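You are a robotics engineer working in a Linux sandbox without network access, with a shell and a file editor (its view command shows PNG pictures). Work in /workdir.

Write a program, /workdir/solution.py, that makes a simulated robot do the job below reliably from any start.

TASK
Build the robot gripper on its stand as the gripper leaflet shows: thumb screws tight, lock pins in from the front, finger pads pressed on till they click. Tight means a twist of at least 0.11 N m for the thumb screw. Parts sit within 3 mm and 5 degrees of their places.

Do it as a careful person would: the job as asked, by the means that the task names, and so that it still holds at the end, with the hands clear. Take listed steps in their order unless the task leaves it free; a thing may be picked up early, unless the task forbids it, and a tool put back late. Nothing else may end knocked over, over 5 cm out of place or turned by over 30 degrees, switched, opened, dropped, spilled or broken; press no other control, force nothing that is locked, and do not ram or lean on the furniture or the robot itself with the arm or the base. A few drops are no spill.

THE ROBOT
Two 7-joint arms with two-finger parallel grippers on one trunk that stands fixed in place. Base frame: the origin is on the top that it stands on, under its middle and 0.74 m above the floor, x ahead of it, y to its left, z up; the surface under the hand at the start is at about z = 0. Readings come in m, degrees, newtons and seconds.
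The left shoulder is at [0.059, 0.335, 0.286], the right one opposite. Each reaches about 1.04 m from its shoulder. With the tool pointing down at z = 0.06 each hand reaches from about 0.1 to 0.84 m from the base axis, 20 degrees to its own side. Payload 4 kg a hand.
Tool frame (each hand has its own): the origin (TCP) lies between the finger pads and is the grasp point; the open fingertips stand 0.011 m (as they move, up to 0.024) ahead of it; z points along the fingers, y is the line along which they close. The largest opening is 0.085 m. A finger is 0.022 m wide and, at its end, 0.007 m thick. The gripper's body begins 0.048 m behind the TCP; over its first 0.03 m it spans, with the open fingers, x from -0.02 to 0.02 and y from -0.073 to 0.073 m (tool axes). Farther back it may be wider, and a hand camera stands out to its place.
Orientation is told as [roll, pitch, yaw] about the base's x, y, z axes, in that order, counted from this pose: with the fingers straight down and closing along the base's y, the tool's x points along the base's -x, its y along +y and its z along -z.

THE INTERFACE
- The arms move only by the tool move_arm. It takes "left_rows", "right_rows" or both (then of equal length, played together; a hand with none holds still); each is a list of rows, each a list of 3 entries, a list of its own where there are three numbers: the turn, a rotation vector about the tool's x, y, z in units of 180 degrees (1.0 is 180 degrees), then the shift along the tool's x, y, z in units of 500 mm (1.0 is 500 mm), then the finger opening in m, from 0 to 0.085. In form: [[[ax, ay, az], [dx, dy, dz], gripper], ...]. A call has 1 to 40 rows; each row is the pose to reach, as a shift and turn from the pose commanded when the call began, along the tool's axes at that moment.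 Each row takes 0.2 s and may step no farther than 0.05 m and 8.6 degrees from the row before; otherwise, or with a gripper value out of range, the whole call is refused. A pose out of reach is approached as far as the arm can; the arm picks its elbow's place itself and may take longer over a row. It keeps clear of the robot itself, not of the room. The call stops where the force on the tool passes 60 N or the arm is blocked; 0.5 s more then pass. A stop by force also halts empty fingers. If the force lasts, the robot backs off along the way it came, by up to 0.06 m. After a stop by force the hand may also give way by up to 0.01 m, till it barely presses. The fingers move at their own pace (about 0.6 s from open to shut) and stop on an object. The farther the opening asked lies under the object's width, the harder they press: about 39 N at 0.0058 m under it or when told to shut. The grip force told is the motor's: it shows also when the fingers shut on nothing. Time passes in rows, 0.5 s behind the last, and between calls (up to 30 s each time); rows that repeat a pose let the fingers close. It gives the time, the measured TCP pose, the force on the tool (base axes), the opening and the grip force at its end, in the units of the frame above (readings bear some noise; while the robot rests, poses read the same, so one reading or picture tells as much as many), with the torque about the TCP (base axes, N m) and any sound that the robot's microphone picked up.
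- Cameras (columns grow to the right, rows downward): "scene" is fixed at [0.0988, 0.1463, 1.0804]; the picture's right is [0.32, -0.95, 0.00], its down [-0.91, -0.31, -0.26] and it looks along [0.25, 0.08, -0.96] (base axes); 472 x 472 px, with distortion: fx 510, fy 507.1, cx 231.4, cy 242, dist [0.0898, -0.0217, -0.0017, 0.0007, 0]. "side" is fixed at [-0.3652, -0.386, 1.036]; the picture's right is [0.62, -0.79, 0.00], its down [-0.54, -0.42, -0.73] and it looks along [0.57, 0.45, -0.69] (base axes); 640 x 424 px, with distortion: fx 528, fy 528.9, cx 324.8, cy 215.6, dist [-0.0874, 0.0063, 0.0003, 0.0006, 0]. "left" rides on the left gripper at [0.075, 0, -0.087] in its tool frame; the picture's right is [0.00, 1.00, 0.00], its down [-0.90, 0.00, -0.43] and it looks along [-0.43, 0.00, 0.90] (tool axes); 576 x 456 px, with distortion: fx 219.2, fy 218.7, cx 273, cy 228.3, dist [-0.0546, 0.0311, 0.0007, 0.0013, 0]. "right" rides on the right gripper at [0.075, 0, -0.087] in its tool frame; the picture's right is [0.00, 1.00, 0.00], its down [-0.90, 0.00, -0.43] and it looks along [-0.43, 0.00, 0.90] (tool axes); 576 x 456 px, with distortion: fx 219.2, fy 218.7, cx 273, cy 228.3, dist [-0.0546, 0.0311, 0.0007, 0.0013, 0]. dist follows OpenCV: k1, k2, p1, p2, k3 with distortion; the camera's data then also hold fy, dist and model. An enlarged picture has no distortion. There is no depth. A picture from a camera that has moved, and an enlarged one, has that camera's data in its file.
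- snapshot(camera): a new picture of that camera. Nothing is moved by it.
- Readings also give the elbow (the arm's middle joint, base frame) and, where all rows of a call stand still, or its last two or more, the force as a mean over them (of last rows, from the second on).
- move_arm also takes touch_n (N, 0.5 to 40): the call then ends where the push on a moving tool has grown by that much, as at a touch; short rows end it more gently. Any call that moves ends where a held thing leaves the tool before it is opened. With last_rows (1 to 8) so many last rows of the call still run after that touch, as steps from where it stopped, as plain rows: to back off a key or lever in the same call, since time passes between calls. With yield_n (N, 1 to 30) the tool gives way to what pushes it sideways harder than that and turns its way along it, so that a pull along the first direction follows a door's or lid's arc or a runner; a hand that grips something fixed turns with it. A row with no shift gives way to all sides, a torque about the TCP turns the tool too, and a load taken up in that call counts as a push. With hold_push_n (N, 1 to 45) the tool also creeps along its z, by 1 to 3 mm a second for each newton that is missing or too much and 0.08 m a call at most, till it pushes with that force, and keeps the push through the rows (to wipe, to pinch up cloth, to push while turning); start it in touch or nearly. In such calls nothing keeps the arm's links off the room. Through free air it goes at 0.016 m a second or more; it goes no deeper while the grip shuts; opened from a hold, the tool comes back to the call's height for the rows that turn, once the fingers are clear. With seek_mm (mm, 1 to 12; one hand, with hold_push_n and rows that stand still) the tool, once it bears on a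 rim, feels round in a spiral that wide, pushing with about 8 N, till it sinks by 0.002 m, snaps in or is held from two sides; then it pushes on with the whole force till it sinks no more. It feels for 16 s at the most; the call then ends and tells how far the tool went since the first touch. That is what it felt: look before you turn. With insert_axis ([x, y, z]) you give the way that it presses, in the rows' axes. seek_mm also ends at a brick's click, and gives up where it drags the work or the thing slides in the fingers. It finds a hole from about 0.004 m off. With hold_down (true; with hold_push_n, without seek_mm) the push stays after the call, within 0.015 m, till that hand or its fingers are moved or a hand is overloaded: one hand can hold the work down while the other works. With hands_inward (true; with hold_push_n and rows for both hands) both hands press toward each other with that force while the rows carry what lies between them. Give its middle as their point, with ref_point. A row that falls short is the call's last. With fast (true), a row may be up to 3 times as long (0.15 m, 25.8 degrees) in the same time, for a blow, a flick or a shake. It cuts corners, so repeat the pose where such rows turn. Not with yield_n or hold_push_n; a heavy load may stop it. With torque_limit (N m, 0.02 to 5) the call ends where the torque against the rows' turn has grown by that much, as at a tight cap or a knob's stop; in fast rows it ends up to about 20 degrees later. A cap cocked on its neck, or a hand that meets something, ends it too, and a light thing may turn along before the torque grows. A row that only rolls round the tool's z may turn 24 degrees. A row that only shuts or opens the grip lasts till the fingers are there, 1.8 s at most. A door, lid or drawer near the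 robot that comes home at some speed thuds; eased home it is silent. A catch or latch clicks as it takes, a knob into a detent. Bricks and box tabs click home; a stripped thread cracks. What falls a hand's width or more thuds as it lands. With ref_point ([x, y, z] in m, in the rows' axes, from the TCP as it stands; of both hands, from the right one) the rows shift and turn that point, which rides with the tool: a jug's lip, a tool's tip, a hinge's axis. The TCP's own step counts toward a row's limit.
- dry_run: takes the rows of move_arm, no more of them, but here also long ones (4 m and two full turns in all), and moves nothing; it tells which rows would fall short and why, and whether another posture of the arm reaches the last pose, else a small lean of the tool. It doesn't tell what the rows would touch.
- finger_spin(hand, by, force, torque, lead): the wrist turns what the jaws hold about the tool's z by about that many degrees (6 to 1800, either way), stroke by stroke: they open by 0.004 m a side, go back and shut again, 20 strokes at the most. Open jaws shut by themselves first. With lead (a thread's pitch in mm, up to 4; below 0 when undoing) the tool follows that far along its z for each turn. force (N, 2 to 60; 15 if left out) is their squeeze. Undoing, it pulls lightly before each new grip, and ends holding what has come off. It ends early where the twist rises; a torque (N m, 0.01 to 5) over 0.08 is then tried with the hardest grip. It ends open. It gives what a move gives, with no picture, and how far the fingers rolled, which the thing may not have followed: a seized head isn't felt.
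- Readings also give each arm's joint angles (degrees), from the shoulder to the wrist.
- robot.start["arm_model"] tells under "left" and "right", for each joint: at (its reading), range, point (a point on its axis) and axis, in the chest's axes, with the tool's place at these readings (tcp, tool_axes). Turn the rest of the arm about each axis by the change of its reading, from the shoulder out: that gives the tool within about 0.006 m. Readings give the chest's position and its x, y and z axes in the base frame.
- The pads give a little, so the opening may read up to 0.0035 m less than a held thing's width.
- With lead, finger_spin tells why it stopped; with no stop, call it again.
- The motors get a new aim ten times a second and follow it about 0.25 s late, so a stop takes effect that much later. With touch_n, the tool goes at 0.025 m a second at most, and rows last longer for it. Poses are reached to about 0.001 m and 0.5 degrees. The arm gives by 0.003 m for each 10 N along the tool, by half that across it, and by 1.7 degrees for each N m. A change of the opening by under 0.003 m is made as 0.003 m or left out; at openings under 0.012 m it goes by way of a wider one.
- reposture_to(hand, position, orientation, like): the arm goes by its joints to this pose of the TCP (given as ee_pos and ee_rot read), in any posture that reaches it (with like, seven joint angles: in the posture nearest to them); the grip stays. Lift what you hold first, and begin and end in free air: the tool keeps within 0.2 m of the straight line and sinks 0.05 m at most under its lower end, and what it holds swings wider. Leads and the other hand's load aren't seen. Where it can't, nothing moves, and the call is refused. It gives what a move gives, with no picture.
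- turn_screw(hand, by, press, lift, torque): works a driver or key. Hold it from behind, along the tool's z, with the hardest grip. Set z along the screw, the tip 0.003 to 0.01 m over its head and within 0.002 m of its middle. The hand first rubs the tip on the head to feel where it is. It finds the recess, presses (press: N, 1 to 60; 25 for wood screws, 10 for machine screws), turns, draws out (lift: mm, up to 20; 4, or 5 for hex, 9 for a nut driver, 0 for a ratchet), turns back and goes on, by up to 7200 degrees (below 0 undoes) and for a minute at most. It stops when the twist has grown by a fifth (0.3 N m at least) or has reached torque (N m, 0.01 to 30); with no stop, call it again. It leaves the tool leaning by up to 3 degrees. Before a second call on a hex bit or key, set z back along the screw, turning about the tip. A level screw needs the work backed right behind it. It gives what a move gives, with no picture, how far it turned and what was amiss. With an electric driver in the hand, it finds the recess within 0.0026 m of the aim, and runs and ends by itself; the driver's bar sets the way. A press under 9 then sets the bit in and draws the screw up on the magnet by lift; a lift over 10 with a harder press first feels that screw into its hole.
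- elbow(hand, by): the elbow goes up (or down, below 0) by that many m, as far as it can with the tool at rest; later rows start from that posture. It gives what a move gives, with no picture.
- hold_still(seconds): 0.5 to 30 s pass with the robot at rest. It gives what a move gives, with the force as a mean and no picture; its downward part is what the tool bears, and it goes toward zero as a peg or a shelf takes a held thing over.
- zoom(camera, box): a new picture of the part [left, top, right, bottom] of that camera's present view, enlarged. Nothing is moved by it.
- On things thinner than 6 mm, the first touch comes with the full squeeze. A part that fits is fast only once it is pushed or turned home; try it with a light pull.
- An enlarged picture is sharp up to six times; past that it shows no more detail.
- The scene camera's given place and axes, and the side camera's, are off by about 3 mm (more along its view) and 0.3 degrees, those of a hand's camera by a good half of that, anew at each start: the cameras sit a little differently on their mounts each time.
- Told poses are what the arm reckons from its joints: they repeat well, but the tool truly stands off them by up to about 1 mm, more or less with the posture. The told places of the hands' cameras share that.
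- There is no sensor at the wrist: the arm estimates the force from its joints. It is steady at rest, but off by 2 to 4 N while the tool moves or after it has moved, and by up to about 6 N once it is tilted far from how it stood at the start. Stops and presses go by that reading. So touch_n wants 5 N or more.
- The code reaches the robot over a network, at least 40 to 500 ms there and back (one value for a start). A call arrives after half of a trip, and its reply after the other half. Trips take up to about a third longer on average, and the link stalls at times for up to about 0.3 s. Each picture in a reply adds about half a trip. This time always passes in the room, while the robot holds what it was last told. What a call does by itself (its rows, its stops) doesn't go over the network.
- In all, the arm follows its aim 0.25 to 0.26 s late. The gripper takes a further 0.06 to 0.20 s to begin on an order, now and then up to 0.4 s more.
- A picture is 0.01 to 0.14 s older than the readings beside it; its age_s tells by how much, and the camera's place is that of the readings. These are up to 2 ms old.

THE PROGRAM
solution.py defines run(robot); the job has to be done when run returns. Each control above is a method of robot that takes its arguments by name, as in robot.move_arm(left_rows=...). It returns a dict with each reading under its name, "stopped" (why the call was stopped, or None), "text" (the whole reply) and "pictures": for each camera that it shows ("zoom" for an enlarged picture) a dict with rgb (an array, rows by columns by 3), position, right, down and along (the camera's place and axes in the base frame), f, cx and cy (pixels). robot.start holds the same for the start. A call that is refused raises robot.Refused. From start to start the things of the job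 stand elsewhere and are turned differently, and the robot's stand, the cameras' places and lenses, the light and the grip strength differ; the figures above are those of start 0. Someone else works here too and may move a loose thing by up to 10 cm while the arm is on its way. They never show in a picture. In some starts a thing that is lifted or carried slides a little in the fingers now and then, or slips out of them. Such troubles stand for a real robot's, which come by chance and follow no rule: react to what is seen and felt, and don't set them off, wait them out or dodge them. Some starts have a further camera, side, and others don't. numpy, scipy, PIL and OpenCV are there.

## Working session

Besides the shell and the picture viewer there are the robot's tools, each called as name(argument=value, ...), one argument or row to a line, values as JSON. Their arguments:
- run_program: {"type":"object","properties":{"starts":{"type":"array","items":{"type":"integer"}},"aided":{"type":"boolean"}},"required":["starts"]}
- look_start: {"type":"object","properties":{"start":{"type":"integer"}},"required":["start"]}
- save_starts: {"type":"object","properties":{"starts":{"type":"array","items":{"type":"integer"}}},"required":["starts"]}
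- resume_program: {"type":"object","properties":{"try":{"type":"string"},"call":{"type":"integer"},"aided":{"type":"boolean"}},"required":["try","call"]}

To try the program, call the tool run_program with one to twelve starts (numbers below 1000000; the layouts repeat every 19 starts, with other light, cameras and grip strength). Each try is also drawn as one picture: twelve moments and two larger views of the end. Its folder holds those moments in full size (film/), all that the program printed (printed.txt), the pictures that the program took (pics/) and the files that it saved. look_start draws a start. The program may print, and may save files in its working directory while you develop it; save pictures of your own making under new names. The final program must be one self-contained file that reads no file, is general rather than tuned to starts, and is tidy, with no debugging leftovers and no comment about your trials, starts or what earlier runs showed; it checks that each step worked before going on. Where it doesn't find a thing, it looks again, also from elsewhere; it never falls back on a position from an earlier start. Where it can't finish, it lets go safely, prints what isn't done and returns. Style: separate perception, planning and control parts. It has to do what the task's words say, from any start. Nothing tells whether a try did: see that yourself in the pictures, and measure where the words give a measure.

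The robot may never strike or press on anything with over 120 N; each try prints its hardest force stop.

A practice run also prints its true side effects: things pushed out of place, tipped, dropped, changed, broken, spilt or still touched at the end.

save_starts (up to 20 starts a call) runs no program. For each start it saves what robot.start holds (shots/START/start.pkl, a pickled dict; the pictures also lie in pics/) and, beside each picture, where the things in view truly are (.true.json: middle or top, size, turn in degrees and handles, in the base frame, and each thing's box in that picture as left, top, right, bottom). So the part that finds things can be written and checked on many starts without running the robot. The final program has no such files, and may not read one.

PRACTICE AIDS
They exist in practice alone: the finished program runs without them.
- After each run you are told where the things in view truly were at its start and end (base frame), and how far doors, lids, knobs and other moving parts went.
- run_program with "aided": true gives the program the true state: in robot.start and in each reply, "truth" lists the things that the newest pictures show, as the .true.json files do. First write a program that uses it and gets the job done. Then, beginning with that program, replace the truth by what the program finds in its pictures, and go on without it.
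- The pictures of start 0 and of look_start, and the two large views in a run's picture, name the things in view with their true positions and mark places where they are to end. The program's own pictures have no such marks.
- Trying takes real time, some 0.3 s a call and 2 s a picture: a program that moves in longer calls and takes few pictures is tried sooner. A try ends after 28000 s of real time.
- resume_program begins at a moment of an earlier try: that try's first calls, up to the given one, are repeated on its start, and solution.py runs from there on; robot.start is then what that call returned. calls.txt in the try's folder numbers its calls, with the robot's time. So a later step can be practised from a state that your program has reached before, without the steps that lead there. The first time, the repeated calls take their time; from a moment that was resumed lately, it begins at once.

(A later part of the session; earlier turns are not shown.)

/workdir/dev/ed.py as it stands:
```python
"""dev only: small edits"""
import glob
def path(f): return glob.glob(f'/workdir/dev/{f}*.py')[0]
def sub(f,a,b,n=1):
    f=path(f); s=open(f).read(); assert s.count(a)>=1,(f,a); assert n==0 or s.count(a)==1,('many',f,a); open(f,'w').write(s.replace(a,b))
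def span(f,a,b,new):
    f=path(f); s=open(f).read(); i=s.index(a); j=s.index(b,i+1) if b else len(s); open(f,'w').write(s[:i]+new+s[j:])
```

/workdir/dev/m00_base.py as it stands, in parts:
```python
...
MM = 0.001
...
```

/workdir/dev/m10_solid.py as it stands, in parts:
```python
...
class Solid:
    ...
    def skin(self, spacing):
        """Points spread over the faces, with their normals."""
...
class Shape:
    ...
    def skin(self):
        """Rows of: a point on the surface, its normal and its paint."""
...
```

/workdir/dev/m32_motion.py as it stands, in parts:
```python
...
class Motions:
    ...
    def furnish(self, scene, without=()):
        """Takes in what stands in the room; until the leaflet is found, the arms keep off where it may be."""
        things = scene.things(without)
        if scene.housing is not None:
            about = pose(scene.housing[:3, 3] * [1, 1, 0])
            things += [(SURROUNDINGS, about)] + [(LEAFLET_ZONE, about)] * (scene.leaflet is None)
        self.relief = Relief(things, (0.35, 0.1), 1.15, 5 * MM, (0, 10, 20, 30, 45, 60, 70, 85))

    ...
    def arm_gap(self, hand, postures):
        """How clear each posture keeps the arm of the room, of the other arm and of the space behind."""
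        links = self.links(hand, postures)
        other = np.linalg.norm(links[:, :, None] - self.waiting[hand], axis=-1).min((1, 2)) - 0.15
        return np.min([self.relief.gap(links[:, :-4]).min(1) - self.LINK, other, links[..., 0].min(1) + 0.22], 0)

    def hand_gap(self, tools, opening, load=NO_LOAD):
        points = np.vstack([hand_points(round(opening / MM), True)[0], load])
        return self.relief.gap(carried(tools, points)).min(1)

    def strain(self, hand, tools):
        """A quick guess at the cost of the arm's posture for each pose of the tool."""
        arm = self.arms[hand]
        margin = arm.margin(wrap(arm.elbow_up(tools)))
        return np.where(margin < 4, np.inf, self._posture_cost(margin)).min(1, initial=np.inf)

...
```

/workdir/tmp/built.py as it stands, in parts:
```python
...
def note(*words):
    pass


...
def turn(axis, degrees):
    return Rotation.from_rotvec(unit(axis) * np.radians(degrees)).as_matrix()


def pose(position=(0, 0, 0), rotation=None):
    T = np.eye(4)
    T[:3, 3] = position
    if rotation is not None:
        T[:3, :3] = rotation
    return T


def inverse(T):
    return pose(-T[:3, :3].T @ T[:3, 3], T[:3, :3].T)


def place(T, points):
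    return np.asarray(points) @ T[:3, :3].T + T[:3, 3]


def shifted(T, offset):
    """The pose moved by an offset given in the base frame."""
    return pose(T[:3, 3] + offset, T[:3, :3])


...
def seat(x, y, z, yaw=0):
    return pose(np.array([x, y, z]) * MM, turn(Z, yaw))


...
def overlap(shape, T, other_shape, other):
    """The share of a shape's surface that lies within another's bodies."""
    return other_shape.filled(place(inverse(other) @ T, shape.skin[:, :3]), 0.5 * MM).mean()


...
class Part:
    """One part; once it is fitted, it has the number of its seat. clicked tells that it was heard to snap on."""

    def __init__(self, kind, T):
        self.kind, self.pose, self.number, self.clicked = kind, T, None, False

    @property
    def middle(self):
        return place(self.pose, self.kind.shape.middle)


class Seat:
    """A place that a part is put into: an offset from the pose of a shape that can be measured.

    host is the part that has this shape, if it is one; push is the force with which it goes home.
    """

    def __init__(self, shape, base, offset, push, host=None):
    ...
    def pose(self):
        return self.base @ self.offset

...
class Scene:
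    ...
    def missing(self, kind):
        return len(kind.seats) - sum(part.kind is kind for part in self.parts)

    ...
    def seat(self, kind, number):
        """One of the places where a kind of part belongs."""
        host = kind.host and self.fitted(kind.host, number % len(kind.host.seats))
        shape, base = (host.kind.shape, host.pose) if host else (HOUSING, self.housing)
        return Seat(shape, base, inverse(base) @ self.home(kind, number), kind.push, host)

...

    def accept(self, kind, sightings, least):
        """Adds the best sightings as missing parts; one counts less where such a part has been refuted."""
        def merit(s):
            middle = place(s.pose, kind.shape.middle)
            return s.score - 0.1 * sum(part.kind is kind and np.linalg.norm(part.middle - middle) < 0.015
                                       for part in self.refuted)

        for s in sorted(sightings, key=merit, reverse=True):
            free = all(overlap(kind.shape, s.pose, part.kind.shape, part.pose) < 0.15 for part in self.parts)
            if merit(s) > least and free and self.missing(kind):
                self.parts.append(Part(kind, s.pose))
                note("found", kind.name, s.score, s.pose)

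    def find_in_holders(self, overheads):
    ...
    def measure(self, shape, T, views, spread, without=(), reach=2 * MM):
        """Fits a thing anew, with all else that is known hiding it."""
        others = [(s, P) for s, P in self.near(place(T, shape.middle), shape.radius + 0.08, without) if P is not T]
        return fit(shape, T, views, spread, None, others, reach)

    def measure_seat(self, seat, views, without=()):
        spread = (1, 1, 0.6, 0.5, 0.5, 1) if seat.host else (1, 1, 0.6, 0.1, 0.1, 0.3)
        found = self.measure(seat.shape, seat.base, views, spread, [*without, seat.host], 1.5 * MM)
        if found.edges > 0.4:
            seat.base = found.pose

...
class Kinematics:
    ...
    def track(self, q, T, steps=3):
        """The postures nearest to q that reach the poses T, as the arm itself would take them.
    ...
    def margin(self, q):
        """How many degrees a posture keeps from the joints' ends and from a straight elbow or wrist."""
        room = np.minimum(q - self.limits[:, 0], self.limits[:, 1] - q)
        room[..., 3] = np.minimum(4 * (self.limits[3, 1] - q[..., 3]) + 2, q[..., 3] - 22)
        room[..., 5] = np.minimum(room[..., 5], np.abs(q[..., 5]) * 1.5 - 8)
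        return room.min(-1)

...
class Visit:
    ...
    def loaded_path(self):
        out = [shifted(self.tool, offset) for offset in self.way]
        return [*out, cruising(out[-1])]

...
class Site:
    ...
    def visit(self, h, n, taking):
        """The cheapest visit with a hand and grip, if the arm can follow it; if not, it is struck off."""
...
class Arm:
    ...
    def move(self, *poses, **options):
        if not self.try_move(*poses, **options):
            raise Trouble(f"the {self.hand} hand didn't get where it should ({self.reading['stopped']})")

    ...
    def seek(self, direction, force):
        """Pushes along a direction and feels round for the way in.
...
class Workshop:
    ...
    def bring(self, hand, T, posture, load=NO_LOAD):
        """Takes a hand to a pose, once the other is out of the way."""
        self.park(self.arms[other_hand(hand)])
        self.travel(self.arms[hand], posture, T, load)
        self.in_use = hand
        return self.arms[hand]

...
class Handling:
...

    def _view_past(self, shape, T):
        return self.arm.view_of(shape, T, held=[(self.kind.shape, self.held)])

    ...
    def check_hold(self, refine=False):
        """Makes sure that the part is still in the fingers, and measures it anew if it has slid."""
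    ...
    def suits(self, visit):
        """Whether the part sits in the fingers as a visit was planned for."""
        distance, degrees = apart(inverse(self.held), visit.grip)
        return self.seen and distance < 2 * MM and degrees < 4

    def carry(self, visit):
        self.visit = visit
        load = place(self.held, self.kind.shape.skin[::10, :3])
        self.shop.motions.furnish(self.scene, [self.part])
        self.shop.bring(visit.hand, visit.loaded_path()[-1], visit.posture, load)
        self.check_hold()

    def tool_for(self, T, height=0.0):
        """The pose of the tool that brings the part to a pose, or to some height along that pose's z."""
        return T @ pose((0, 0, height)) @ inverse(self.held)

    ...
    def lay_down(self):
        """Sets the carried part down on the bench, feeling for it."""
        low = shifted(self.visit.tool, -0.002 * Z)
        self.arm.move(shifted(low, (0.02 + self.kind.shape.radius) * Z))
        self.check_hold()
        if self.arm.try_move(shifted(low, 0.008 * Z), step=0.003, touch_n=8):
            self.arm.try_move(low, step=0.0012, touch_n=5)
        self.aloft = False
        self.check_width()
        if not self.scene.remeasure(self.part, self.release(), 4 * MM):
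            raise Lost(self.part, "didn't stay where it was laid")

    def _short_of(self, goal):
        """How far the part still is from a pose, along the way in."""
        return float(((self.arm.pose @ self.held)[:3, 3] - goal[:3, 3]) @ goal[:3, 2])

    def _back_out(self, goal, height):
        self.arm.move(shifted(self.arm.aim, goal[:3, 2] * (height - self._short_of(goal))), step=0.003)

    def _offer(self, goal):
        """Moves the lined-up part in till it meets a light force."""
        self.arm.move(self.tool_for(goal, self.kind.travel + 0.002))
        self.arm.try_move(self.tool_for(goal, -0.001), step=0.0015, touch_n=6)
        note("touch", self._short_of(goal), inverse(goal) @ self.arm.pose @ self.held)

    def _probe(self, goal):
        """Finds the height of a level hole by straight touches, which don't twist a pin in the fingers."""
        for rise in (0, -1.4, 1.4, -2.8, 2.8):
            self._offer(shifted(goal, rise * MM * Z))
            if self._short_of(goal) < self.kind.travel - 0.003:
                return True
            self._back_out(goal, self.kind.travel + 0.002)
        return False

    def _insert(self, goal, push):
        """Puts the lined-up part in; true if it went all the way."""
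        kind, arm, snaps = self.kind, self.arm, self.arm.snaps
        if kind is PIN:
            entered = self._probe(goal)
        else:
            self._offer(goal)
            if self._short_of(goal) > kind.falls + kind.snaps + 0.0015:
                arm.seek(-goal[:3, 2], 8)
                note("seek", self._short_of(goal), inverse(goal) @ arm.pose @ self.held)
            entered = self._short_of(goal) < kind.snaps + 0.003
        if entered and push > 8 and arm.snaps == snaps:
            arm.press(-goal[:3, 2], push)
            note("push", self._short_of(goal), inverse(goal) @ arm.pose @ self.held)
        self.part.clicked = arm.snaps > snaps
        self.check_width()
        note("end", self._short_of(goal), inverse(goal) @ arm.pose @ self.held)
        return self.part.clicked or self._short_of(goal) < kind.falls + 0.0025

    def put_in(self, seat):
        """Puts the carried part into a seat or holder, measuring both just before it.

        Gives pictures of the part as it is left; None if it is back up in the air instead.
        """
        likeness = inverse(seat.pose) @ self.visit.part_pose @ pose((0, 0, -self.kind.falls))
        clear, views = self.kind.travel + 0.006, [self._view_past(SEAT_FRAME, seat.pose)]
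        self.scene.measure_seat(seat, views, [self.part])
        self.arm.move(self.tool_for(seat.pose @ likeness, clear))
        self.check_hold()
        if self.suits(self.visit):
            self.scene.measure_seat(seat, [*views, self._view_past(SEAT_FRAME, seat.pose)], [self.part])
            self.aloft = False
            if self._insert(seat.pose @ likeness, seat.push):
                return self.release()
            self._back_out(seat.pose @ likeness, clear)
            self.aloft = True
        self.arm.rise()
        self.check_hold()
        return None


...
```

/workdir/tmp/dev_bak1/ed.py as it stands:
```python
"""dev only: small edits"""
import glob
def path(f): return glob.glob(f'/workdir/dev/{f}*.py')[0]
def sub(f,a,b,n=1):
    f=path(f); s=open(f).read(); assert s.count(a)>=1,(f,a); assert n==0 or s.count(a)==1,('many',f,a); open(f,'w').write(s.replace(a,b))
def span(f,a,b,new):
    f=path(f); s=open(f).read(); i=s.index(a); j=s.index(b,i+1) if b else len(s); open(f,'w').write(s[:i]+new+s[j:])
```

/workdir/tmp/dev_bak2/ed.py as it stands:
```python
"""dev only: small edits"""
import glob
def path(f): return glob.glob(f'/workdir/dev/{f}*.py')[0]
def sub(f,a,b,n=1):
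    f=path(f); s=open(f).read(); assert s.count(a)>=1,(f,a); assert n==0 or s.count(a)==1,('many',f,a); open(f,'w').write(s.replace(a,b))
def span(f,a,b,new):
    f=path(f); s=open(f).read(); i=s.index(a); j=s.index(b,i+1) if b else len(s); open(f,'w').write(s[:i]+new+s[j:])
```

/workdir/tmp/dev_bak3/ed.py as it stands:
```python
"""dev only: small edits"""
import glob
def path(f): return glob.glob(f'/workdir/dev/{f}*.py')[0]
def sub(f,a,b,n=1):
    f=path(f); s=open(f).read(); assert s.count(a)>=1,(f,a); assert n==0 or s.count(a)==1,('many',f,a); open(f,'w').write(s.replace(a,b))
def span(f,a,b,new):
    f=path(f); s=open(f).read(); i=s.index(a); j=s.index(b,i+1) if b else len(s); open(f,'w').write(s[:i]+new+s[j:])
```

```bash
cd /workdir; cat > tmp/e.py <<'E'
import sys; sys.path.insert(0,'/workdir/dev')
from ed import *
span('m42','    def _probe(','    def _insert(','''    def _probe(self, goal, across):
        """Finds the mouth of a seat by straight touches side by side, which don't twist the part in the fingers."""
        for aside in (0, -1.4, 1.4, -2.8, 2.8):
            self._offer(shifted(goal, aside * MM * across))
            if self._short_of(goal) < self.kind.travel - 0.003:
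                return True
            self._back_out(goal, self.kind.travel + 0.002)
            self.check_hold()
            if not self.suits(self.visit):
                break
        return False

''')
span('m42','        if kind is PIN:\n            entered = self._probe(goal)','        if entered and push > 8','''        if kind in (PIN, COVER):
            entered = self._probe(goal, Z if kind is PIN else goal[:3, 1])
        else:
            self._offer(goal)
            entered = True
        if entered and kind is not PIN:
            if self._short_of(goal) > kind.falls + kind.snaps + 0.0015:
                arm.seek(-goal[:3, 2], 8)
                note("seek", self._short_of(goal), inverse(goal) @ arm.pose @ self.held)
            entered = self._short_of(goal) < kind.snaps + 0.003
''')
span('m42','    def put_in(','            self.aloft = False\n            if self._insert','''    def _views_from_beside(self, seat):
        """Pictures of a seat that the held part hides, from a step to either side."""
        over, views = self.arm.aim @ pose((0, 0, -0.015)), []
        for aside in (over @ pose((0, y, 0)) for y in (0.075, -0.075)):
            if self.shop.motions.allows(self.arm.hand, self.arm.posture, aside, self.arm.width, self.load):
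                self.arm.move(over, aside)
                views.append(self._view_past(seat.shape, seat.base))
        self.arm.move(over)
        return views

    def put_in(self, seat):
        """Puts the carried part into a seat or holder, measuring both just before it.

        Gives pictures of the part as it is left; None if it is back up in the air instead.
        """
        likeness = inverse(seat.pose) @ self.visit.part_pose @ pose((0, 0, -self.kind.falls))
        clear, hidden = self.kind.travel + 0.006, self.kind is COVER
        if hidden:
            self.arm.move(self.tool_for(seat.pose @ likeness, clear + 0.005))
        views = self._views_from_beside(seat) if hidden else [self._view_past(SEAT_FRAME, seat.pose)]
        self.scene.measure_seat(seat, views, [self.part])
        self.arm.move(self.tool_for(seat.pose @ likeness, clear))
        self.check_hold()
        if self.suits(self.visit):
            if not hidden:
                self.scene.measure_seat(seat, [*views, self._view_past(SEAT_FRAME, seat.pose)], [self.part])
''')
sub('m42','''    def _view_past(self''','''    @property
    def load(self):
        return place(self.held, self.kind.shape.skin[::10, :3])

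    def _view_past(self''')
sub('m42','''        load = place(self.held, self.kind.shape.skin[::10, :3])
        self.shop.motions.furnish(self.scene, [self.part])
        self.shop.bring(visit.hand, visit.loaded_path()[-1], visit.posture, load)''','''        self.shop.motions.furnish(self.scene, [self.part])
        self.shop.bring(visit.hand, visit.loaded_path()[-1], visit.posture, self.load)''')
sub('m32','''    def strain(self''','''    def allows(self, hand, posture, T, opening, load):
        """Whether a hand can go from a posture to a pose close by and be clear there."""
        q, reached = self.arms[hand].track([posture], T[None], 5)
        return reached[0] and self.arms[hand].margin(q)[0] > 2 and min(
            self.arm_gap(hand, q)[0], self.hand_gap(T[None], opening, load)[0] - 0.005) >= 0

    def strain(self''')
sub('m22','''        found = self.measure(seat.shape, seat.base, views, spread, [*without, seat.host], 1.5 * MM)
        if found.edges > 0.4:''','''        found = views and self.measure(seat.shape, seat.base, views, spread, [*without, seat.host], 1.5 * MM)
        if found and found.edges > 0.4:''')
sub('m22','''                self.parts.append(Part(kind, s.pose))
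''','''                self.parts.append(Part(kind, s.pose))
                self.parts[-1].settle()
''')
sub('m22','''        return place(self.pose, self.kind.shape.middle)

''','''        return place(self.pose, self.kind.shape.middle)

    def settle(self):
        """Keeps a measured pose out of the bench, and the cover, whose faces are alike, face up."""
        if self.kind is COVER and self.pose[2, 2] < 0:
            self.pose = self.pose @ pose(2 * COVER.shape.middle, turn(X, 180))
        self.pose = shifted(self.pose, Z * max(0.0, -place(self.pose, self.kind.shape.corners)[:, 2].min()))

''')
E
python tmp/e.py; grep -n "s.pose is not part.pose" dev/m*.py; grep -n "self.middle *=\|self.middle," dev/m10_solid.py; sed -n '/^def distinct/,/^def /p;/^def overlap/,/^def /p' dev/m21_search.py
```

```text
dev/m22_scene.py:172:        return [s for s in distinct(kind.shape, doubtful) if all(s.pose is not part.pose for part in self.parts)]
96:        self.middle = (self.corners.min(0) + self.corners.max(0)) / 2
97:        self.radius = np.linalg.norm(self.corners - self.middle, axis=1).max()
140:        near = np.linalg.norm(points + nearest[:, None] * rays - self.middle, axis=1) < self.radius
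def overlap(shape, T, other_shape, other):
    """The share of a shape's surface that lies within another's bodies."""
    return other_shape.filled(place(inverse(other) @ T, shape.skin[:, :3]), 0.5 * MM).mean()


def search(shape, stances, overheads, area, count, others=(), rise=(0, 1), tilt=0.01, good=0.5):
def distinct(shape, sightings):
    """The best sightings that don't claim the same place."""
    kept = []
    for s in sorted(sightings, key=lambda s: -s.score):
        if all(overlap(shape, s.pose, shape, k.pose) < 0.12 and
               np.linalg.norm(place(s.pose, shape.middle) - place(k.pose, shape.middle)) > 0.3 * shape.radius
               for k in kept):
            kept.append(s)
    return kept


def stances_of(kind, ups, cell, level):
```

```bash
cd /workdir; cat > tmp/e.py <<'E'
import sys; sys.path.insert(0,'/workdir/dev')
from ed import *
sub('m22','''            free = all(overlap(kind.shape, s.pose, part.kind.shape, part.pose) < 0.15 for part in self.parts)
            if merit(s) > least and free and self.missing(kind):''','''            if merit(s) > least and self.missing(kind) and self.unclaimed(kind, s.pose):''')
sub('m22','''if all(s.pose is not part.pose for part in self.parts)]''','''if self.unclaimed(kind, s.pose)]''')
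sub('m22','''    def accept(self''','''    def unclaimed(self, kind, T):
        return all(overlap(kind.shape, T, part.kind.shape, part.pose) < 0.15 for part in self.parts)

    def accept(self''')
E
python tmp/e.py; dev/sol "resume='/workdir/runs/028_start7/state_111.pkl',until=('thumb screw',0)"
```

```text
(no output)
```

resume_program(
  try="028_start7",
  call=111,
)

```text
start 7: the program ran to its end; ended at 292 s after 41 calls; force stops 0; side effects: none; picture: runs/030_start7/film.png
truly, at the start (base frame, m): jaw rack middle [0.155, 0.074, 0.018], turned 156.0 degrees; gripper finger middle [0.44, 0.381, 0.042], turned -91.0 degrees; lock pin middle [0.316, 0.368, 0.026], turned -91.0 degrees; jaw sensor middle [0.368, 0.206, 0.033], turned -91.0 degrees; jaw rack middle [0.24, 0.086, 0.018], turned -112.0 degrees; gripper finger middle [0.429, -0.092, 0.042], turned 152.0 degrees; lock pin middle [0.298, -0.129, 0.026], turned -84.0 degrees; jaw sensor middle [0.371, -0.283, 0.033], turned -84.0 degrees; jaw pinion middle [0.448, 0.199, 0.02], turned 84.0 degrees; gripper cover middle [0.43, -0.227, 0.019], turned -84.0 degrees; wrist camera middle [0.482, 0.003, 0.01], turned 120.0 degrees; finger pad middle [0.306, 0.243, 0.019], turned 45.0 degrees; thumb screw middle [0.369, 0.258, 0.027], turned 89.0 degrees; finger pad middle [0.304, -0.278, 0.019], turned -84.0 degrees; thumb screw middle [0.366, -0.231, 0.027], turned 96.0 degrees; left parts board middle [0.366, 0.288, 0.018], turned -91.0 degrees
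truly, at the end (base frame, m): jaw rack middle [0.365, 0.051, 0.076], turned 89.0 degrees; gripper finger middle [0.44, 0.381, 0.042], turned -91.0 degrees; lock pin middle [0.316, 0.368, 0.026], turned -91.0 degrees; jaw sensor middle [0.368, 0.206, 0.033], turned -91.0 degrees; jaw rack middle [0.351, 0.07, 0.076], turned -90.0 degrees; gripper finger middle [0.429, -0.092, 0.042], turned 152.0 degrees; lock pin middle [0.298, -0.129, 0.026], turned -84.0 degrees; jaw sensor middle [0.371, -0.283, 0.033], turned -84.0 degrees; jaw pinion middle [0.358, 0.06, 0.07], turned -37.0 degrees; gripper cover middle [0.358, 0.061, 0.073], turned -90.0 degrees; wrist camera middle [0.482, 0.003, 0.01], turned 120.0 degrees; finger pad middle [0.306, 0.243, 0.019], turned 45.0 degrees; thumb screw middle [0.369, 0.258, 0.027], turned 89.0 degrees; finger pad middle [0.304, -0.278, 0.019], turned -84.0 degrees; thumb screw middle [0.366, -0.231, 0.027], turned 96.0 degrees; left parts board middle [0.366, 0.288, 0.018], turned -91.0 degrees
calls 152 cpu 6
```

```bash
cd /workdir; FIT=1 W=150 dev/lg 030_start7 | tail -22; sed -n '/^def search/,/^def distinct/p;/^class Overhead/,/^def overlap/p' dev/m21_search.py
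```

```text
==== cover 0 (state_111) cpu 0
== plan cover left w=54.0 tilt 0>0 to=seat grip <0.00 0.00 17.41 | 0.0 180.0 0.0> 1.5s
  . cover n=1 e=0.93 p=0.96 s=0.96 by <0.74 0.50 0.81 | 0.1 -0.7 0.1>
  . cover n=1 e=0.93 p=0.96 s=1.00 by <-0.02 -0.00 0.57 | 0.0 -0.0 0.0>
  . cover n=2 e=0.94 p=0.96 s=1.00 by <0.08 -0.32 -0.00 | 0.1 -0.4 -0.1>
  . cover n=2 e=0.93 p=0.96 s=1.00 by <-0.02 0.01 0.32 | 0.0 -0.0 0.0>
  . cover n=3 e=0.93 p=1.00 s=1.00 by <-0.08 -0.32 -0.36 | 0.0 -0.4 -0.0>
  . cover n=3 e=0.93 p=1.00 s=1.00 by <-0.02 -0.00 0.19 | -0.0 -0.1 0.0>
  . held <0.20 -0.01 0.23 | 0.0 -0.3 0.0>
  . housing n=2 e=0.89 p=1.00 s=0.46 by <1.42 -0.50 1.14 | 0.0 -0.1 -0.1>
#137 move l n18 d27.0 g0 touch=6 > 359.1 59.7 99.9 | -0.2 0.4 -90.2 F -1.3 -0.2 0.7 w54.0  STOP row 13 touch
  * touch 0.01217 <0.02 0.25 12.17 | -0.2 0.1 -0.1>
#138 move l n5 d0.0 g0 hold_=8 seek_=2 > 358.0 60.4 89.1 | 0.8 -0.1 -90.1 F -0.3 -0.7 1.8 w54.0  the left: [-0.0011, 0.0007, -0.0106] STOP row 5 sank/
  * seek 0.00137 <-0.53 -0.54 1.37 | 0.8 -0.4 0.0>
  * end 0.00137 <-0.53 -0.54 1.37 | 0.8 -0.4 0.0>
  . housing n=1 e=0.83 p=0.91 s=0.58 by <1.71 -0.84 -0.19 | -0.1 0.1 0.0>
  . housing n=1 e=0.80 p=0.91 s=0.56 by <1.25 -1.18 0.35 | -0.2 -0.0 -0.3>
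  * misfit <-0.41 -0.07 0.73 | 0.2 0.0 0.1>
  * closed -0.001778
class Overhead:
    """What pictures from one eye show, redrawn as if it looked straight down at the bench.

    Its maps tell, cell by cell, how strong an edge of each slant is, and which paints may be there.
    """

    SLANTS, TILE, UNKNOWN = 8, 16, 55

    def __init__(self, views, cell):
        self.views, self.eye, self.cell = views, views[0].eye, cell
        spans = [np.clip(view.on_level(block((0, view.size[0]), (0, view.size[1]), 0)[:, :2])[:, :2],
                         self.eye[:2] - 0.6, self.eye[:2] + 0.6) for view in views]
        self.low = np.vstack(spans).min(0) - 2 * self.TILE * cell
        self.size = np.ceil((np.vstack(spans).max(0) - self.low) / cell).astype(int) + 2 * self.TILE
        self.maps = np.zeros((self.SLANTS + len(PAINTS), *self.size), np.uint8)
        self.known = np.zeros(self.size, bool)
        for view, span in zip(views, spans):
            first, last = ((np.array([span.min(0), span.max(0)]) - self.low) / cell).astype(int)
            self._draw(view, first, last - first + 1)
        edges = self.maps[:self.SLANTS].astype(np.float32)
        wide = np.array([cv2.dilate(e, np.ones((3, 3))) for e in edges])
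        self.maps[:self.SLANTS] = 40 + np.maximum(edges, 0.6 * wide) - 0.35 * np.roll(wide, self.SLANTS // 2, 0)
        self.known &= ~self._covered(views[0].blockers)

    def _draw(self, view, first, cells):
        pixel = np.linalg.norm(view.on_level(view.size / 2) - self.eye) / view.f
        fine = max(1, round(self.cell / pixel))
        start = np.r_[self.low + (first - 0.5 + 0.5 / fine) * self.cell, 0] - self.eye
        lens = np.array([[view.f, 0, view.centre[0]], [0, view.f, view.centre[1]], [0, 0, 1]])
        H = lens @ view.camera[:3, :3].T @ np.c_[Y * self.cell / fine, X * self.cell / fine, start]

        def level(image, how, border=cv2.BORDER_CONSTANT):
            return cv2.warpPerspective(image, H, tuple(int(n) for n in cells[::-1] * fine),
                                       flags=how | cv2.WARP_INVERSE_MAP, borderMode=border)

        def pooled(image):
            return cv2.dilate(image, np.ones((fine, fine)), anchor=(0, 0))[::fine, ::fine]

        inside = level(np.ones(view.size[::-1], np.uint8), cv2.INTER_NEAREST)
        tone = level(view.tone, cv2.INTER_LINEAR, cv2.BORDER_REPLICATE).astype(np.float32) / view.grain
        slopes = [cv2.Sobel(tone, -1, dx, 1 - dx, scale=1 / 8) for dx in (0, 1)]
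        crisp = [g - 0.6 * cv2.blur(g, (9, 9)) for g in slopes]
        xx, yy, xy, cx, cy = (np.einsum("ijc,ijc->ij", a, b) for a, b in
                              (slopes[:1] * 2, slopes[1:] * 2, slopes, crisp[:1] * 2, crisp[1:] * 2))
        slant = np.arctan2(2 * xy, xx - yy)
        rows, columns = np.indices(slant.shape, np.float32)
        across = np.sin(slant / 2), np.cos(slant / 2)
        crest = np.all([xx + yy >= cv2.remap(xx + yy, columns + s * across[0], rows + s * across[1],
                                             cv2.INTER_LINEAR) for s in (-1, 1)], 0)
        strength = 100 * saturate(0.75 * np.sqrt(np.minimum(xx + yy, cx + cy))) * crest * inside
        paints = level(view.paints, cv2.INTER_NEAREST)
        part = np.s_[first[0]:first[0] + cells[0], first[1]:first[1] + cells[1]]
        for n, layer in enumerate(self.maps):
            new = (strength * np.maximum(np.cos(slant - np.float32(2 * np.pi * n / self.SLANTS)), 0) ** 2
                   if n < self.SLANTS else ((paints >> (n - self.SLANTS)) & 1) * np.uint8(100))
            layer[part] = np.maximum(layer[part], pooled(new))
        self.known[part] |= pooled(inside) > 0

    def cells(self, points):
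        """Where on the maps points appear."""
        drop = np.maximum(self.eye[2] - points[..., 2:], 0.01)
        return (self.eye[:2] - self.low + (points[..., :2] - self.eye[:2]) * self.eye[2] / drop) / self.cell

    def _covered(self, things):
        mask = np.zeros(self.size, np.uint8)
        for shape, T in things:
            for solid in shape.solids:
                corners = np.clip(self.cells(place(T, solid.corners)), -5000, 5000)
                cv2.fillConvexPoly(mask, cv2.convexHull(corners[:, ::-1].round().astype(np.int32)), 1)
        return cv2.dilate(mask, np.ones((3, 3))) > 0

    def without(self, things):
        """A copy in which the given (shape, pose) pairs, and all that isn't seen, say nothing."""
        other = copy.copy(self)
        other.known = self.known & ~self._covered(things)
        other.maps = np.where(other.known, self.maps, np.uint8(self.UNKNOWN))
        return other

    def sees(self, point):
        i, j = np.clip(self.cells(point).round(), 0, self.size - 1).astype(int)
        return self.known[i, j]

    def _marks(self, shape, poses):
        """For each pose, the map and the cell that each of the shape's marks falls on."""
        R, t = poses[:, :3, :3], poses[:, None, :3, 3]
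        marks = shape.marks(unit((self.eye - t) @ R - shape.middle)[:, 0])
        points = marks[..., :3] @ R.swapaxes(1, 2) + t
        along, ray = marks[..., 3:6] @ R.swapaxes(1, 2), points - self.eye
        tangent = along[..., :2] - ray[..., :2] * along[..., 2:] / ray[..., 2:]
        slant = np.round(np.arctan2(tangent[..., 0], -tangent[..., 1]) / np.pi * self.SLANTS) % self.SLANTS
        return np.where(marks[..., 6] < 0, slant, self.SLANTS + marks[..., 6]).astype(int), self.cells(points)

    @staticmethod
    def _score(values):
        edges = values[:, :Shape.EDGE_MARKS].sum(1, np.uint16) / np.float32(100 * Shape.EDGE_MARKS) - 0.4
        paint = values[:, Shape.EDGE_MARKS:].sum(1, np.uint16) / np.float32(100 * Shape.PAINT_MARKS)
        return edges * np.minimum(paint + 0.1, 1)

    def rate(self, shape, poses):
        """How well the shape matches at each pose."""
        layers, cells = self._marks(shape, poses)
        cells = np.clip(cells.round(), 0, self.size - 1).astype(int)
        return self._score(self.maps[layers, cells[..., 0], cells[..., 1]])

    def _promising(self, shape, area):
        """The middles of the tiles that have edges and the shape's paint about them."""
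        paints = np.bincount(shape.skin[:, 6].astype(int), minlength=len(PAINTS)) * ([0.2] + [1] * (len(PAINTS) - 1))
        painted = (self.maps[self.SLANTS + np.argmax(paints)] == 100).astype(np.uint8)
        busy = (self.maps[:self.SLANTS].max(0) > 115) & (cv2.dilate(painted, np.ones((3, 3))) > 0)
        span = int(self.TILE + 1.2 * shape.radius / self.cell)
        count = cv2.boxFilter(busy.astype(np.float32), -1, (span, span), normalize=False)
        tiles = np.argwhere(count[self.TILE // 2::self.TILE, self.TILE // 2::self.TILE]
                            > 1.5 * shape.radius / self.cell) * self.TILE + self.TILE // 2
        return [(tile, spot) for tile, spot in zip(tiles, self.low + tiles * self.cell)
                if np.all(np.abs(spot - area[0]) < area[1] + self.TILE * self.cell)]

    def scan(self, shape, stances, area):
        """Slides the shape, in each of the given poses about the origin, over an area (middle, half size).

        Gives (score, pose) for the best match in each tile.
        """
        windows = np.lib.stride_tricks.sliding_window_view(self.maps, (self.TILE, self.TILE), (1, 2))
        middle = np.mean([place(T, shape.middle) for T in stances], 0)
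        shrink, found = 1 - middle[2] / self.eye[2], []
        for tile, spot in self._promising(shape, (self.eye[:2] + (area[0] - self.eye[:2]) / shrink, area[1] / shrink)):
            poses = stances.copy()
            poses[:, :2, 3] += self.eye[:2] + (spot - self.eye[:2]) * shrink - middle[:2]
            layers, cells = self._marks(shape, poses)
            cells = np.clip(cells.round() - self.TILE // 2, 0, self.size - self.TILE).astype(int)
            scores = self._score(windows[layers, cells[..., 0], cells[..., 1]])
            n, i, j = np.unravel_index(np.argmax(scores), scores.shape)
            slide = (np.array([i, j]) - self.TILE // 2) * self.cell * shrink
            found.append((float(scores[n, i, j]), shifted(poses[n], np.r_[slide, 0])))
        return found


def shake(shape, T, overheads, rise, tilt):
    """Improves a match of the first overhead by the others: its height, then its whole pose."""
    middle, random = place(T, shape.middle), np.random.default_rng(0)
    ray = (overheads[0].eye - middle) / (overheads[0].eye - middle)[2]

    def rated(changes):
        poses = np.tile(np.eye(4), (len(changes), 1, 1))
        spins = Rotation.from_rotvec(changes[:, 3:]).as_matrix()
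        poses[:, :3, :3] = spins @ T[:3, :3]
        poses[:, :3, 3] = middle + spins @ (T[:3, 3] - middle) + changes[:, :3] @ np.array([X, Y, ray])
        return np.mean([o.rate(shape, poses) for o in overheads], 0) - 0.5 * np.abs(changes[:, 2]), poses

    changes = np.outer(np.arange(*rise, 2) * MM, np.eye(6)[2])
    best = changes[np.argmax(rated(changes)[0])]
    cell = overheads[0].cell
    spread = np.diag(np.r_[cell, cell, 2 * cell, np.radians([tilt, tilt]), 1.5 * cell / shape.radius] ** 2)
    for _ in range(6):
        changes = np.vstack([best, random.multivariate_normal(best, spread, 160)])
        scores, poses = rated(changes)
        elite = changes[np.argsort(-scores)[:16]]
        spread = 0.3 * spread + 0.7 * (elite - best).T @ (elite - best) / len(elite)
        best = elite.mean(0)
    scores, poses = rated(best[None])
    return scores[0], poses[0]


def views_of(shape, T, overheads, most=4):
    """The pictures that show most of a shape."""
    corners = place(T, shape.skin[::8, :3])
    shares = [(view.shows(corners).mean(), view) for o in overheads for view in o.views]
    return [view for share, view in sorted(shares, key=lambda pair: -pair[0])[:most] if share > 0.2]


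def overlap(shape, T, other_shape, other):
def search(shape, stances, overheads, area, count, others=(), rise=(0, 1), tilt=0.01, good=0.5):
    """Looks for up to count things of a shape; stances are groups of poses about the origin.

    rise (mm) and tilt (degrees) tell how much higher and how much more tilted they may be.
    """
    overheads = [o.without(others) for o in overheads]
    leads = sorted(((score, n, o, T) for o in overheads for n, group in enumerate(stances)
                    for score, T in o.scan(shape, group, area)), key=lambda lead: -lead[0])
    shaken, tried = [], []
    for score, n, first, T in leads:
        middle = place(T, shape.middle)
        if len(shaken) >= 3 * count + 2 * len(stances) + 3 or score < 0.22:
            break
        if sum(m == n and np.linalg.norm(middle - spot) < 0.5 * shape.radius for m, spot in tried) < 2:
            tried.append((n, middle))
            seeing = [first] + [o for o in overheads if o is not first and o.sees(middle)][:3]
            shaken.append(shake(shape, T, seeing, rise, tilt))
    found = []
    for score, T in sorted(shaken, key=lambda pair: -pair[0]):
        views = views_of(shape, T, overheads, 4 if shape.radius < 0.1 else 6)
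        if views and (score > 0.85 * max(s for s, _ in shaken) or sum(s.score > good for s in distinct(shape, found)) < count):
            found.append(fit(shape, T, views, (4, 4, rise[1] / 8, tilt, tilt, 6), None, others, overheads[0].cell))
    return distinct(shape, found)[:count]


def distinct(shape, sightings):
```

```bash
cd /workdir; df -h . | tail -1; du -sh runs; dev/sol "cached=False"
```

```text
/dev/vda        252G  6.7G   75G   9% /
5.1G	runs
```

run_program(
  starts=[32,33,34,35,36,37],
)

```text
start 32: the program ran to its end; ended at 1613 s after 799 calls; force stops 0; side effects: none; picture: runs/031_start32/film.png
truly, at the start (base frame, m): jaw rack middle [0.374, 0.624, 0.018], turned 92.0 degrees; gripper finger middle [0.427, 0.482, 0.042], turned -126.0 degrees; lock pin middle [0.32, 0.506, 0.026], turned -93.0 degrees; jaw sensor middle [0.367, 0.342, 0.033], turned -93.0 degrees; jaw rack middle [0.439, 0.214, 0.022], turned -153.0 degrees; gripper finger middle [0.246, 0.062, 0.042], turned 21.0 degrees; lock pin middle [0.174, -0.003, 0.026], turned -57.0 degrees; jaw sensor middle [0.308, -0.108, 0.033], turned -57.0 degrees; jaw pinion middle [0.186, 0.275, 0.012], turned 14.0 degrees; gripper cover middle [0.335, -0.031, 0.019], turned -57.0 degrees; wrist camera middle [0.213, 0.123, 0.01], turned 30.0 degrees; finger pad middle [0.302, 0.358, 0.019], turned -93.0 degrees; thumb screw middle [0.37, 0.394, 0.027], turned 87.0 degrees; finger pad middle [0.246, -0.134, 0.019], turned -57.0 degrees; thumb screw middle [0.28, -0.064, 0.027], turned 123.0 degrees; right parts board middle [0.26, -0.041, 0.018], turned -57.0 degrees
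truly, at the end (base frame, m): jaw rack middle [0.365, 0.202, 0.076], turned 90.0 degrees; gripper finger middle [0.359, 0.182, 0.109], turned 90.0 degrees; lock pin middle [0.352, 0.246, 0.085], turned -90.0 degrees; jaw sensor middle [0.325, 0.272, 0.069], turned -90.0 degrees; jaw rack middle [0.351, 0.219, 0.076], turned -90.0 degrees; gripper finger middle [0.358, 0.24, 0.109], turned -90.0 degrees; lock pin middle [0.352, 0.176, 0.085], turned -91.0 degrees; jaw sensor middle [0.325, 0.148, 0.069], turned 90.0 degrees; jaw pinion middle [0.358, 0.21, 0.07], turned -62.0 degrees; gripper cover middle [0.358, 0.21, 0.073], turned -90.0 degrees; wrist camera middle [0.32, 0.21, 0.063], turned -90.0 degrees; finger pad middle [0.358, 0.23, 0.136], turned 90.0 degrees; thumb screw middle [0.358, 0.274, 0.081], turned -112.0 degrees; finger pad middle [0.359, 0.192, 0.136], turned -90.0 degrees; thumb screw middle [0.358, 0.146, 0.081], turned 64.0 degrees
Trying again: the fingers didn't close on the finger pad as planned.
Looking again: the finger pad isn't where it was.
The gripper is built.
calls 799 cpu 170

start 33: the program ran to its end; ended at 1899 s after 874 calls; force stops 0; side effects: none; picture: runs/031_start33/film.png
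truly, at the start (base frame, m): jaw rack middle [0.56, 0.109, 0.018], turned 65.0 degrees; gripper finger middle [0.27, 0.207, 0.042], turned -81.0 degrees; lock pin middle [0.15, 0.172, 0.026], turned -81.0 degrees; jaw sensor middle [0.231, 0.022, 0.033], turned -81.0 degrees; jaw rack middle [0.153, -0.165, 0.018], turned -92.0 degrees; gripper finger middle [0.425, -0.303, 0.042], turned 1.0 degrees; lock pin middle [0.282, -0.315, 0.026], turned -93.0 degrees; jaw sensor middle [0.33, -0.479, 0.033], turned -93.0 degrees; jaw pinion middle [0.252, -0.105, 0.012], turned -151.0 degrees; gripper cover middle [0.396, -0.432, 0.019], turned -93.0 degrees; wrist camera middle [0.255, -0.173, 0.01], turned -121.0 degrees; finger pad middle [0.165, 0.042, 0.019], turned -166.0 degrees; thumb screw middle [0.223, 0.073, 0.027], turned 99.0 degrees; finger pad middle [0.265, -0.464, 0.019], turned -93.0 degrees; thumb screw middle [0.333, -0.427, 0.027], turned 87.0 degrees; right parts board middle [0.33, -0.397, 0.018], turned -93.0 degrees
truly, at the end (base frame, m): jaw rack middle [0.365, -0.148, 0.076], turned 90.0 degrees; gripper finger middle [0.358, -0.169, 0.109], turned 90.0 degrees; lock pin middle [0.352, -0.175, 0.085], turned -91.0 degrees; jaw sensor middle [0.325, -0.078, 0.069], turned 90.0 degrees; jaw rack middle [0.351, -0.132, 0.076], turned -90.0 degrees; gripper finger middle [0.358, -0.111, 0.109], turned -90.0 degrees; lock pin middle [0.352, -0.105, 0.085], turned -90.0 degrees; jaw sensor middle [0.325, -0.202, 0.069], turned 90.0 degrees; jaw pinion middle [0.358, -0.14, 0.07], turned -91.0 degrees; gripper cover middle [0.358, -0.139, 0.073], turned -90.0 degrees; wrist camera middle [0.32, -0.14, 0.063], turned -90.0 degrees; finger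 pad middle [0.358, -0.122, 0.136], turned 90.0 degrees; thumb screw middle [0.358, -0.076, 0.081], turned -42.0 degrees; finger pad middle [0.358, -0.159, 0.136], turned 90.0 degrees; thumb screw middle [0.358, -0.204, 0.081], turned 139.0 degrees
Trying again: the fingers didn't close on the pinion as planned.
Looking again: the pinion isn't where it was.
Trying again: the left hand didn't get where it should (None).
Trying again: the right hand didn't get where it should (None).
The gripper is built.
calls 874 cpu 180

start 34: the program ran to its end; ended at 2078 s after 925 calls; force stops 0; side effects: none; picture: runs/031_start34/film.png
truly, at the start (base frame, m): jaw rack middle [0.064, 0.219, 0.018], turned -55.0 degrees; gripper finger middle [0.329, 0.346, 0.042], turned -129.0 degrees; lock pin middle [0.205, 0.347, 0.026], turned -85.0 degrees; jaw sensor middle [0.274, 0.191, 0.033], turned -85.0 degrees; jaw rack middle [0.119, -0.007, 0.018], turned -171.0 degrees; gripper finger middle [0.359, -0.113, 0.042], turned -93.0 degrees; lock pin middle [0.234, -0.122, 0.026], turned -93.0 degrees; jaw sensor middle [0.281, -0.286, 0.033], turned -93.0 degrees; jaw pinion middle [0.315, 0.222, 0.02], turned -116.0 degrees; gripper cover middle [0.348, -0.239, 0.019], turned -93.0 degrees; wrist camera middle [0.147, -0.208, 0.01], turned 145.0 degrees; finger pad middle [0.203, 0.21, 0.019], turned 42.0 degrees; thumb screw middle [0.269, 0.243, 0.027], turned 95.0 degrees; finger pad middle [0.216, -0.27, 0.019], turned -93.0 degrees; thumb screw middle [0.284, -0.234, 0.027], turned 87.0 degrees; gripper leaflet middle [0.521, 0.096, 0.133], turned -94.0 degrees
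truly, at the end (base frame, m): jaw rack middle [0.265, 0.052, 0.076], turned 90.0 degrees; gripper finger middle [0.259, 0.031, 0.109], turned 90.0 degrees; lock pin middle [0.252, 0.025, 0.085], turned -92.0 degrees; jaw sensor middle [0.225, 0.122, 0.069], turned 90.0 degrees; jaw rack middle [0.252, 0.068, 0.076], turned -90.0 degrees; gripper finger middle [0.259, 0.088, 0.109], turned -90.0 degrees; lock pin middle [0.252, 0.094, 0.085], turned -91.0 degrees; jaw sensor middle [0.225, -0.002, 0.069], turned -90.0 degrees; jaw pinion middle [0.258, 0.06, 0.07], turned 151.0 degrees; gripper cover middle [0.259, 0.06, 0.073], turned -90.0 degrees; wrist camera middle [0.22, 0.06, 0.063], turned -90.0 degrees; finger pad middle [0.259, 0.078, 0.136], turned -90.0 degrees; thumb screw middle [0.258, 0.124, 0.081], turned -40.0 degrees; finger pad middle [0.259, 0.04, 0.136], turned -90.0 degrees; thumb screw middle [0.258, -0.004, 0.081], turned 36.0 degrees
Trying again: the lock pin doesn't go in.
Looking again: the finger pad isn't where it was.
Looking again: the sensor isn't where it was.
The gripper is built.
calls 925 cpu 187

start 35: the program ran to its end; ended at 1560 s after 784 calls; force stops 0; side effects: none; picture: runs/031_start35/film.png
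truly, at the start (base frame, m): jaw rack middle [0.322, 0.12, 0.026], turned -87.0 degrees; gripper finger middle [0.277, 0.202, 0.042], turned -77.0 degrees; lock pin middle [0.16, 0.159, 0.026], turned -77.0 degrees; jaw sensor middle [0.251, 0.015, 0.033], turned -77.0 degrees; jaw rack middle [0.511, -0.38, 0.018], turned -104.0 degrees; gripper finger middle [0.419, -0.271, 0.042], turned -89.0 degrees; lock pin middle [0.296, -0.288, 0.026], turned -89.0 degrees; jaw sensor middle [0.353, -0.448, 0.033], turned -89.0 degrees; jaw pinion middle [0.265, -0.099, 0.012], turned 116.0 degrees; gripper cover middle [0.417, -0.398, 0.019], turned -89.0 degrees; wrist camera middle [0.17, -0.17, 0.01], turned -127.0 degrees; finger pad middle [0.184, 0.012, 0.019], turned -77.0 degrees; thumb screw middle [0.239, 0.066, 0.027], turned 103.0 degrees; finger pad middle [0.287, -0.437, 0.019], turned -89.0 degrees; thumb screw middle [0.334, -0.393, 0.026], turned 152.0 degrees; gripper leaflet middle [0.618, -0.037, 0.133], turned -80.0 degrees
truly, at the end (base frame, m): jaw rack middle [0.351, -0.132, 0.076], turned -90.0 degrees; gripper finger middle [0.358, -0.168, 0.109], turned 90.0 degrees; lock pin middle [0.351, -0.174, 0.085], turned -91.0 degrees; jaw sensor middle [0.325, -0.078, 0.069], turned 90.0 degrees; jaw rack middle [0.365, -0.147, 0.076], turned 90.0 degrees; gripper finger middle [0.357, -0.111, 0.109], turned -90.0 degrees; lock pin middle [0.351, -0.105, 0.085], turned -90.0 degrees; jaw sensor middle [0.325, -0.202, 0.069], turned 90.0 degrees; jaw pinion middle [0.358, -0.14, 0.07], turned -61.0 degrees; gripper cover middle [0.358, -0.14, 0.073], turned -90.0 degrees; wrist camera middle [0.32, -0.14, 0.063], turned -90.0 degrees; finger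 pad middle [0.357, -0.121, 0.136], turned 90.0 degrees; thumb screw middle [0.358, -0.076, 0.081], turned -41.0 degrees; finger pad middle [0.358, -0.158, 0.136], turned -90.0 degrees; thumb screw middle [0.358, -0.204, 0.081], turned 79.0 degrees
Trying again: the fingers didn't close on the wrist camera as planned.
Looking again: the wrist camera isn't where it was.
The gripper is built.
calls 784 cpu 197

start 36: the program ran to its end; ended at 1555 s after 765 calls; force stops 0; side effects: none; picture: runs/031_start36/film.png
truly, at the start (base frame, m): jaw rack middle [0.46, 0.596, 0.026], turned -125.0 degrees; gripper finger middle [0.452, 0.669, 0.042], turned 161.0 degrees; lock pin middle [0.338, 0.699, 0.026], turned -98.0 degrees; jaw sensor middle [0.371, 0.531, 0.033], turned -98.0 degrees; jaw rack middle [0.14, 0.419, 0.018], turned -108.0 degrees; gripper finger middle [0.438, 0.217, 0.042], turned -97.0 degrees; lock pin middle [0.313, 0.217, 0.026], turned -97.0 degrees; jaw sensor middle [0.348, 0.05, 0.033], turned -97.0 degrees; jaw pinion middle [0.282, 0.718, 0.016], turned 105.0 degrees; gripper cover middle [0.418, 0.092, 0.019], turned -97.0 degrees; wrist camera middle [0.17, 0.118, 0.01], turned 8.0 degrees; finger pad middle [0.307, 0.553, 0.019], turned -98.0 degrees; thumb screw middle [0.396, 0.563, 0.026], turned -163.0 degrees; finger pad middle [0.287, 0.081, 0.019], turned 70.0 degrees; thumb screw middle [0.355, 0.102, 0.027], turned 83.0 degrees; left parts board middle [0.379, 0.613, 0.018], turned -98.0 degrees
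truly, at the end (base frame, m): jaw rack middle [0.351, 0.419, 0.076], turned -90.0 degrees; gripper finger middle [0.358, 0.382, 0.109], turned 90.0 degrees; lock pin middle [0.351, 0.376, 0.085], turned -91.0 degrees; jaw sensor middle [0.325, 0.472, 0.069], turned -90.0 degrees; jaw rack middle [0.365, 0.403, 0.076], turned 90.0 degrees; gripper finger middle [0.358, 0.44, 0.109], turned -90.0 degrees; lock pin middle [0.352, 0.446, 0.085], turned -92.0 degrees; jaw sensor middle [0.325, 0.348, 0.069], turned 90.0 degrees; jaw pinion middle [0.358, 0.41, 0.07], turned -151.0 degrees; gripper cover middle [0.358, 0.41, 0.073], turned -90.0 degrees; wrist camera middle [0.32, 0.41, 0.063], turned -90.0 degrees; finger pad middle [0.358, 0.43, 0.136], turned 90.0 degrees; thumb screw middle [0.358, 0.474, 0.081], turned -103.0 degrees; finger pad middle [0.358, 0.392, 0.136], turned -90.0 degrees; thumb screw middle [0.358, 0.346, 0.081], turned 115.0 degrees
The gripper is built.
calls 765 cpu 171

start 37: the program ran to its end; ended at 1737 s after 833 calls; force stops 0; side effects: none; picture: runs/031_start37/film.png
truly, at the start (base frame, m): jaw rack middle [0.182, 0.365, 0.018], turned 70.0 degrees; gripper finger middle [0.325, 0.206, 0.042], turned -107.0 degrees; lock pin middle [0.222, 0.254, 0.026], turned -100.0 degrees; jaw sensor middle [0.249, 0.086, 0.033], turned -100.0 degrees; jaw rack middle [0.097, 0.078, 0.018], turned 106.0 degrees; gripper finger middle [0.365, -0.152, 0.042], turned -93.0 degrees; lock pin middle [0.241, -0.16, 0.026], turned -93.0 degrees; jaw sensor middle [0.288, -0.324, 0.033], turned -93.0 degrees; jaw pinion middle [0.347, 0.348, 0.012], turned 77.0 degrees; gripper cover middle [0.355, -0.278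, 0.019], turned -93.0 degrees; wrist camera middle [0.191, -0.44, 0.01], turned -87.0 degrees; finger pad middle [0.186, 0.109, 0.019], turned -100.0 degrees; thumb screw middle [0.258, 0.137, 0.027], turned 80.0 degrees; finger pad middle [0.223, -0.309, 0.019], turned -93.0 degrees; thumb screw middle [0.291, -0.272, 0.027], turned 87.0 degrees; gripper leaflet middle [0.53, -0.115, 0.133], turned -96.0 degrees
truly, at the end (base frame, m): jaw rack middle [0.265, -0.048, 0.076], turned 90.0 degrees; gripper finger middle [0.259, -0.069, 0.109], turned 90.0 degrees; lock pin middle [0.252, -0.075, 0.085], turned -90.0 degrees; jaw sensor middle [0.225, 0.022, 0.069], turned -90.0 degrees; jaw rack middle [0.252, -0.032, 0.076], turned -90.0 degrees; gripper finger middle [0.259, -0.011, 0.109], turned -90.0 degrees; lock pin middle [0.252, -0.004, 0.085], turned -91.0 degrees; jaw sensor middle [0.225, -0.102, 0.069], turned 90.0 degrees; jaw pinion middle [0.258, -0.04, 0.07], turned -30.0 degrees; gripper cover middle [0.258, -0.04, 0.073], turned -90.0 degrees; wrist camera middle [0.22, -0.04, 0.063], turned -90.0 degrees; finger pad middle [0.259, -0.021, 0.136], turned 90.0 degrees; thumb screw middle [0.258, 0.024, 0.081], turned -72.0 degrees; finger pad middle [0.259, -0.058, 0.136], turned 90.0 degrees; thumb screw middle [0.258, -0.104, 0.081], turned 139.0 degrees
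Trying again: the right arm was stopped on its way (stopped (right hand): the held thing left the tool).
Looking again: the sensor has slipped out of the fingers.
The gripper is built.
calls 833 cpu 175
```

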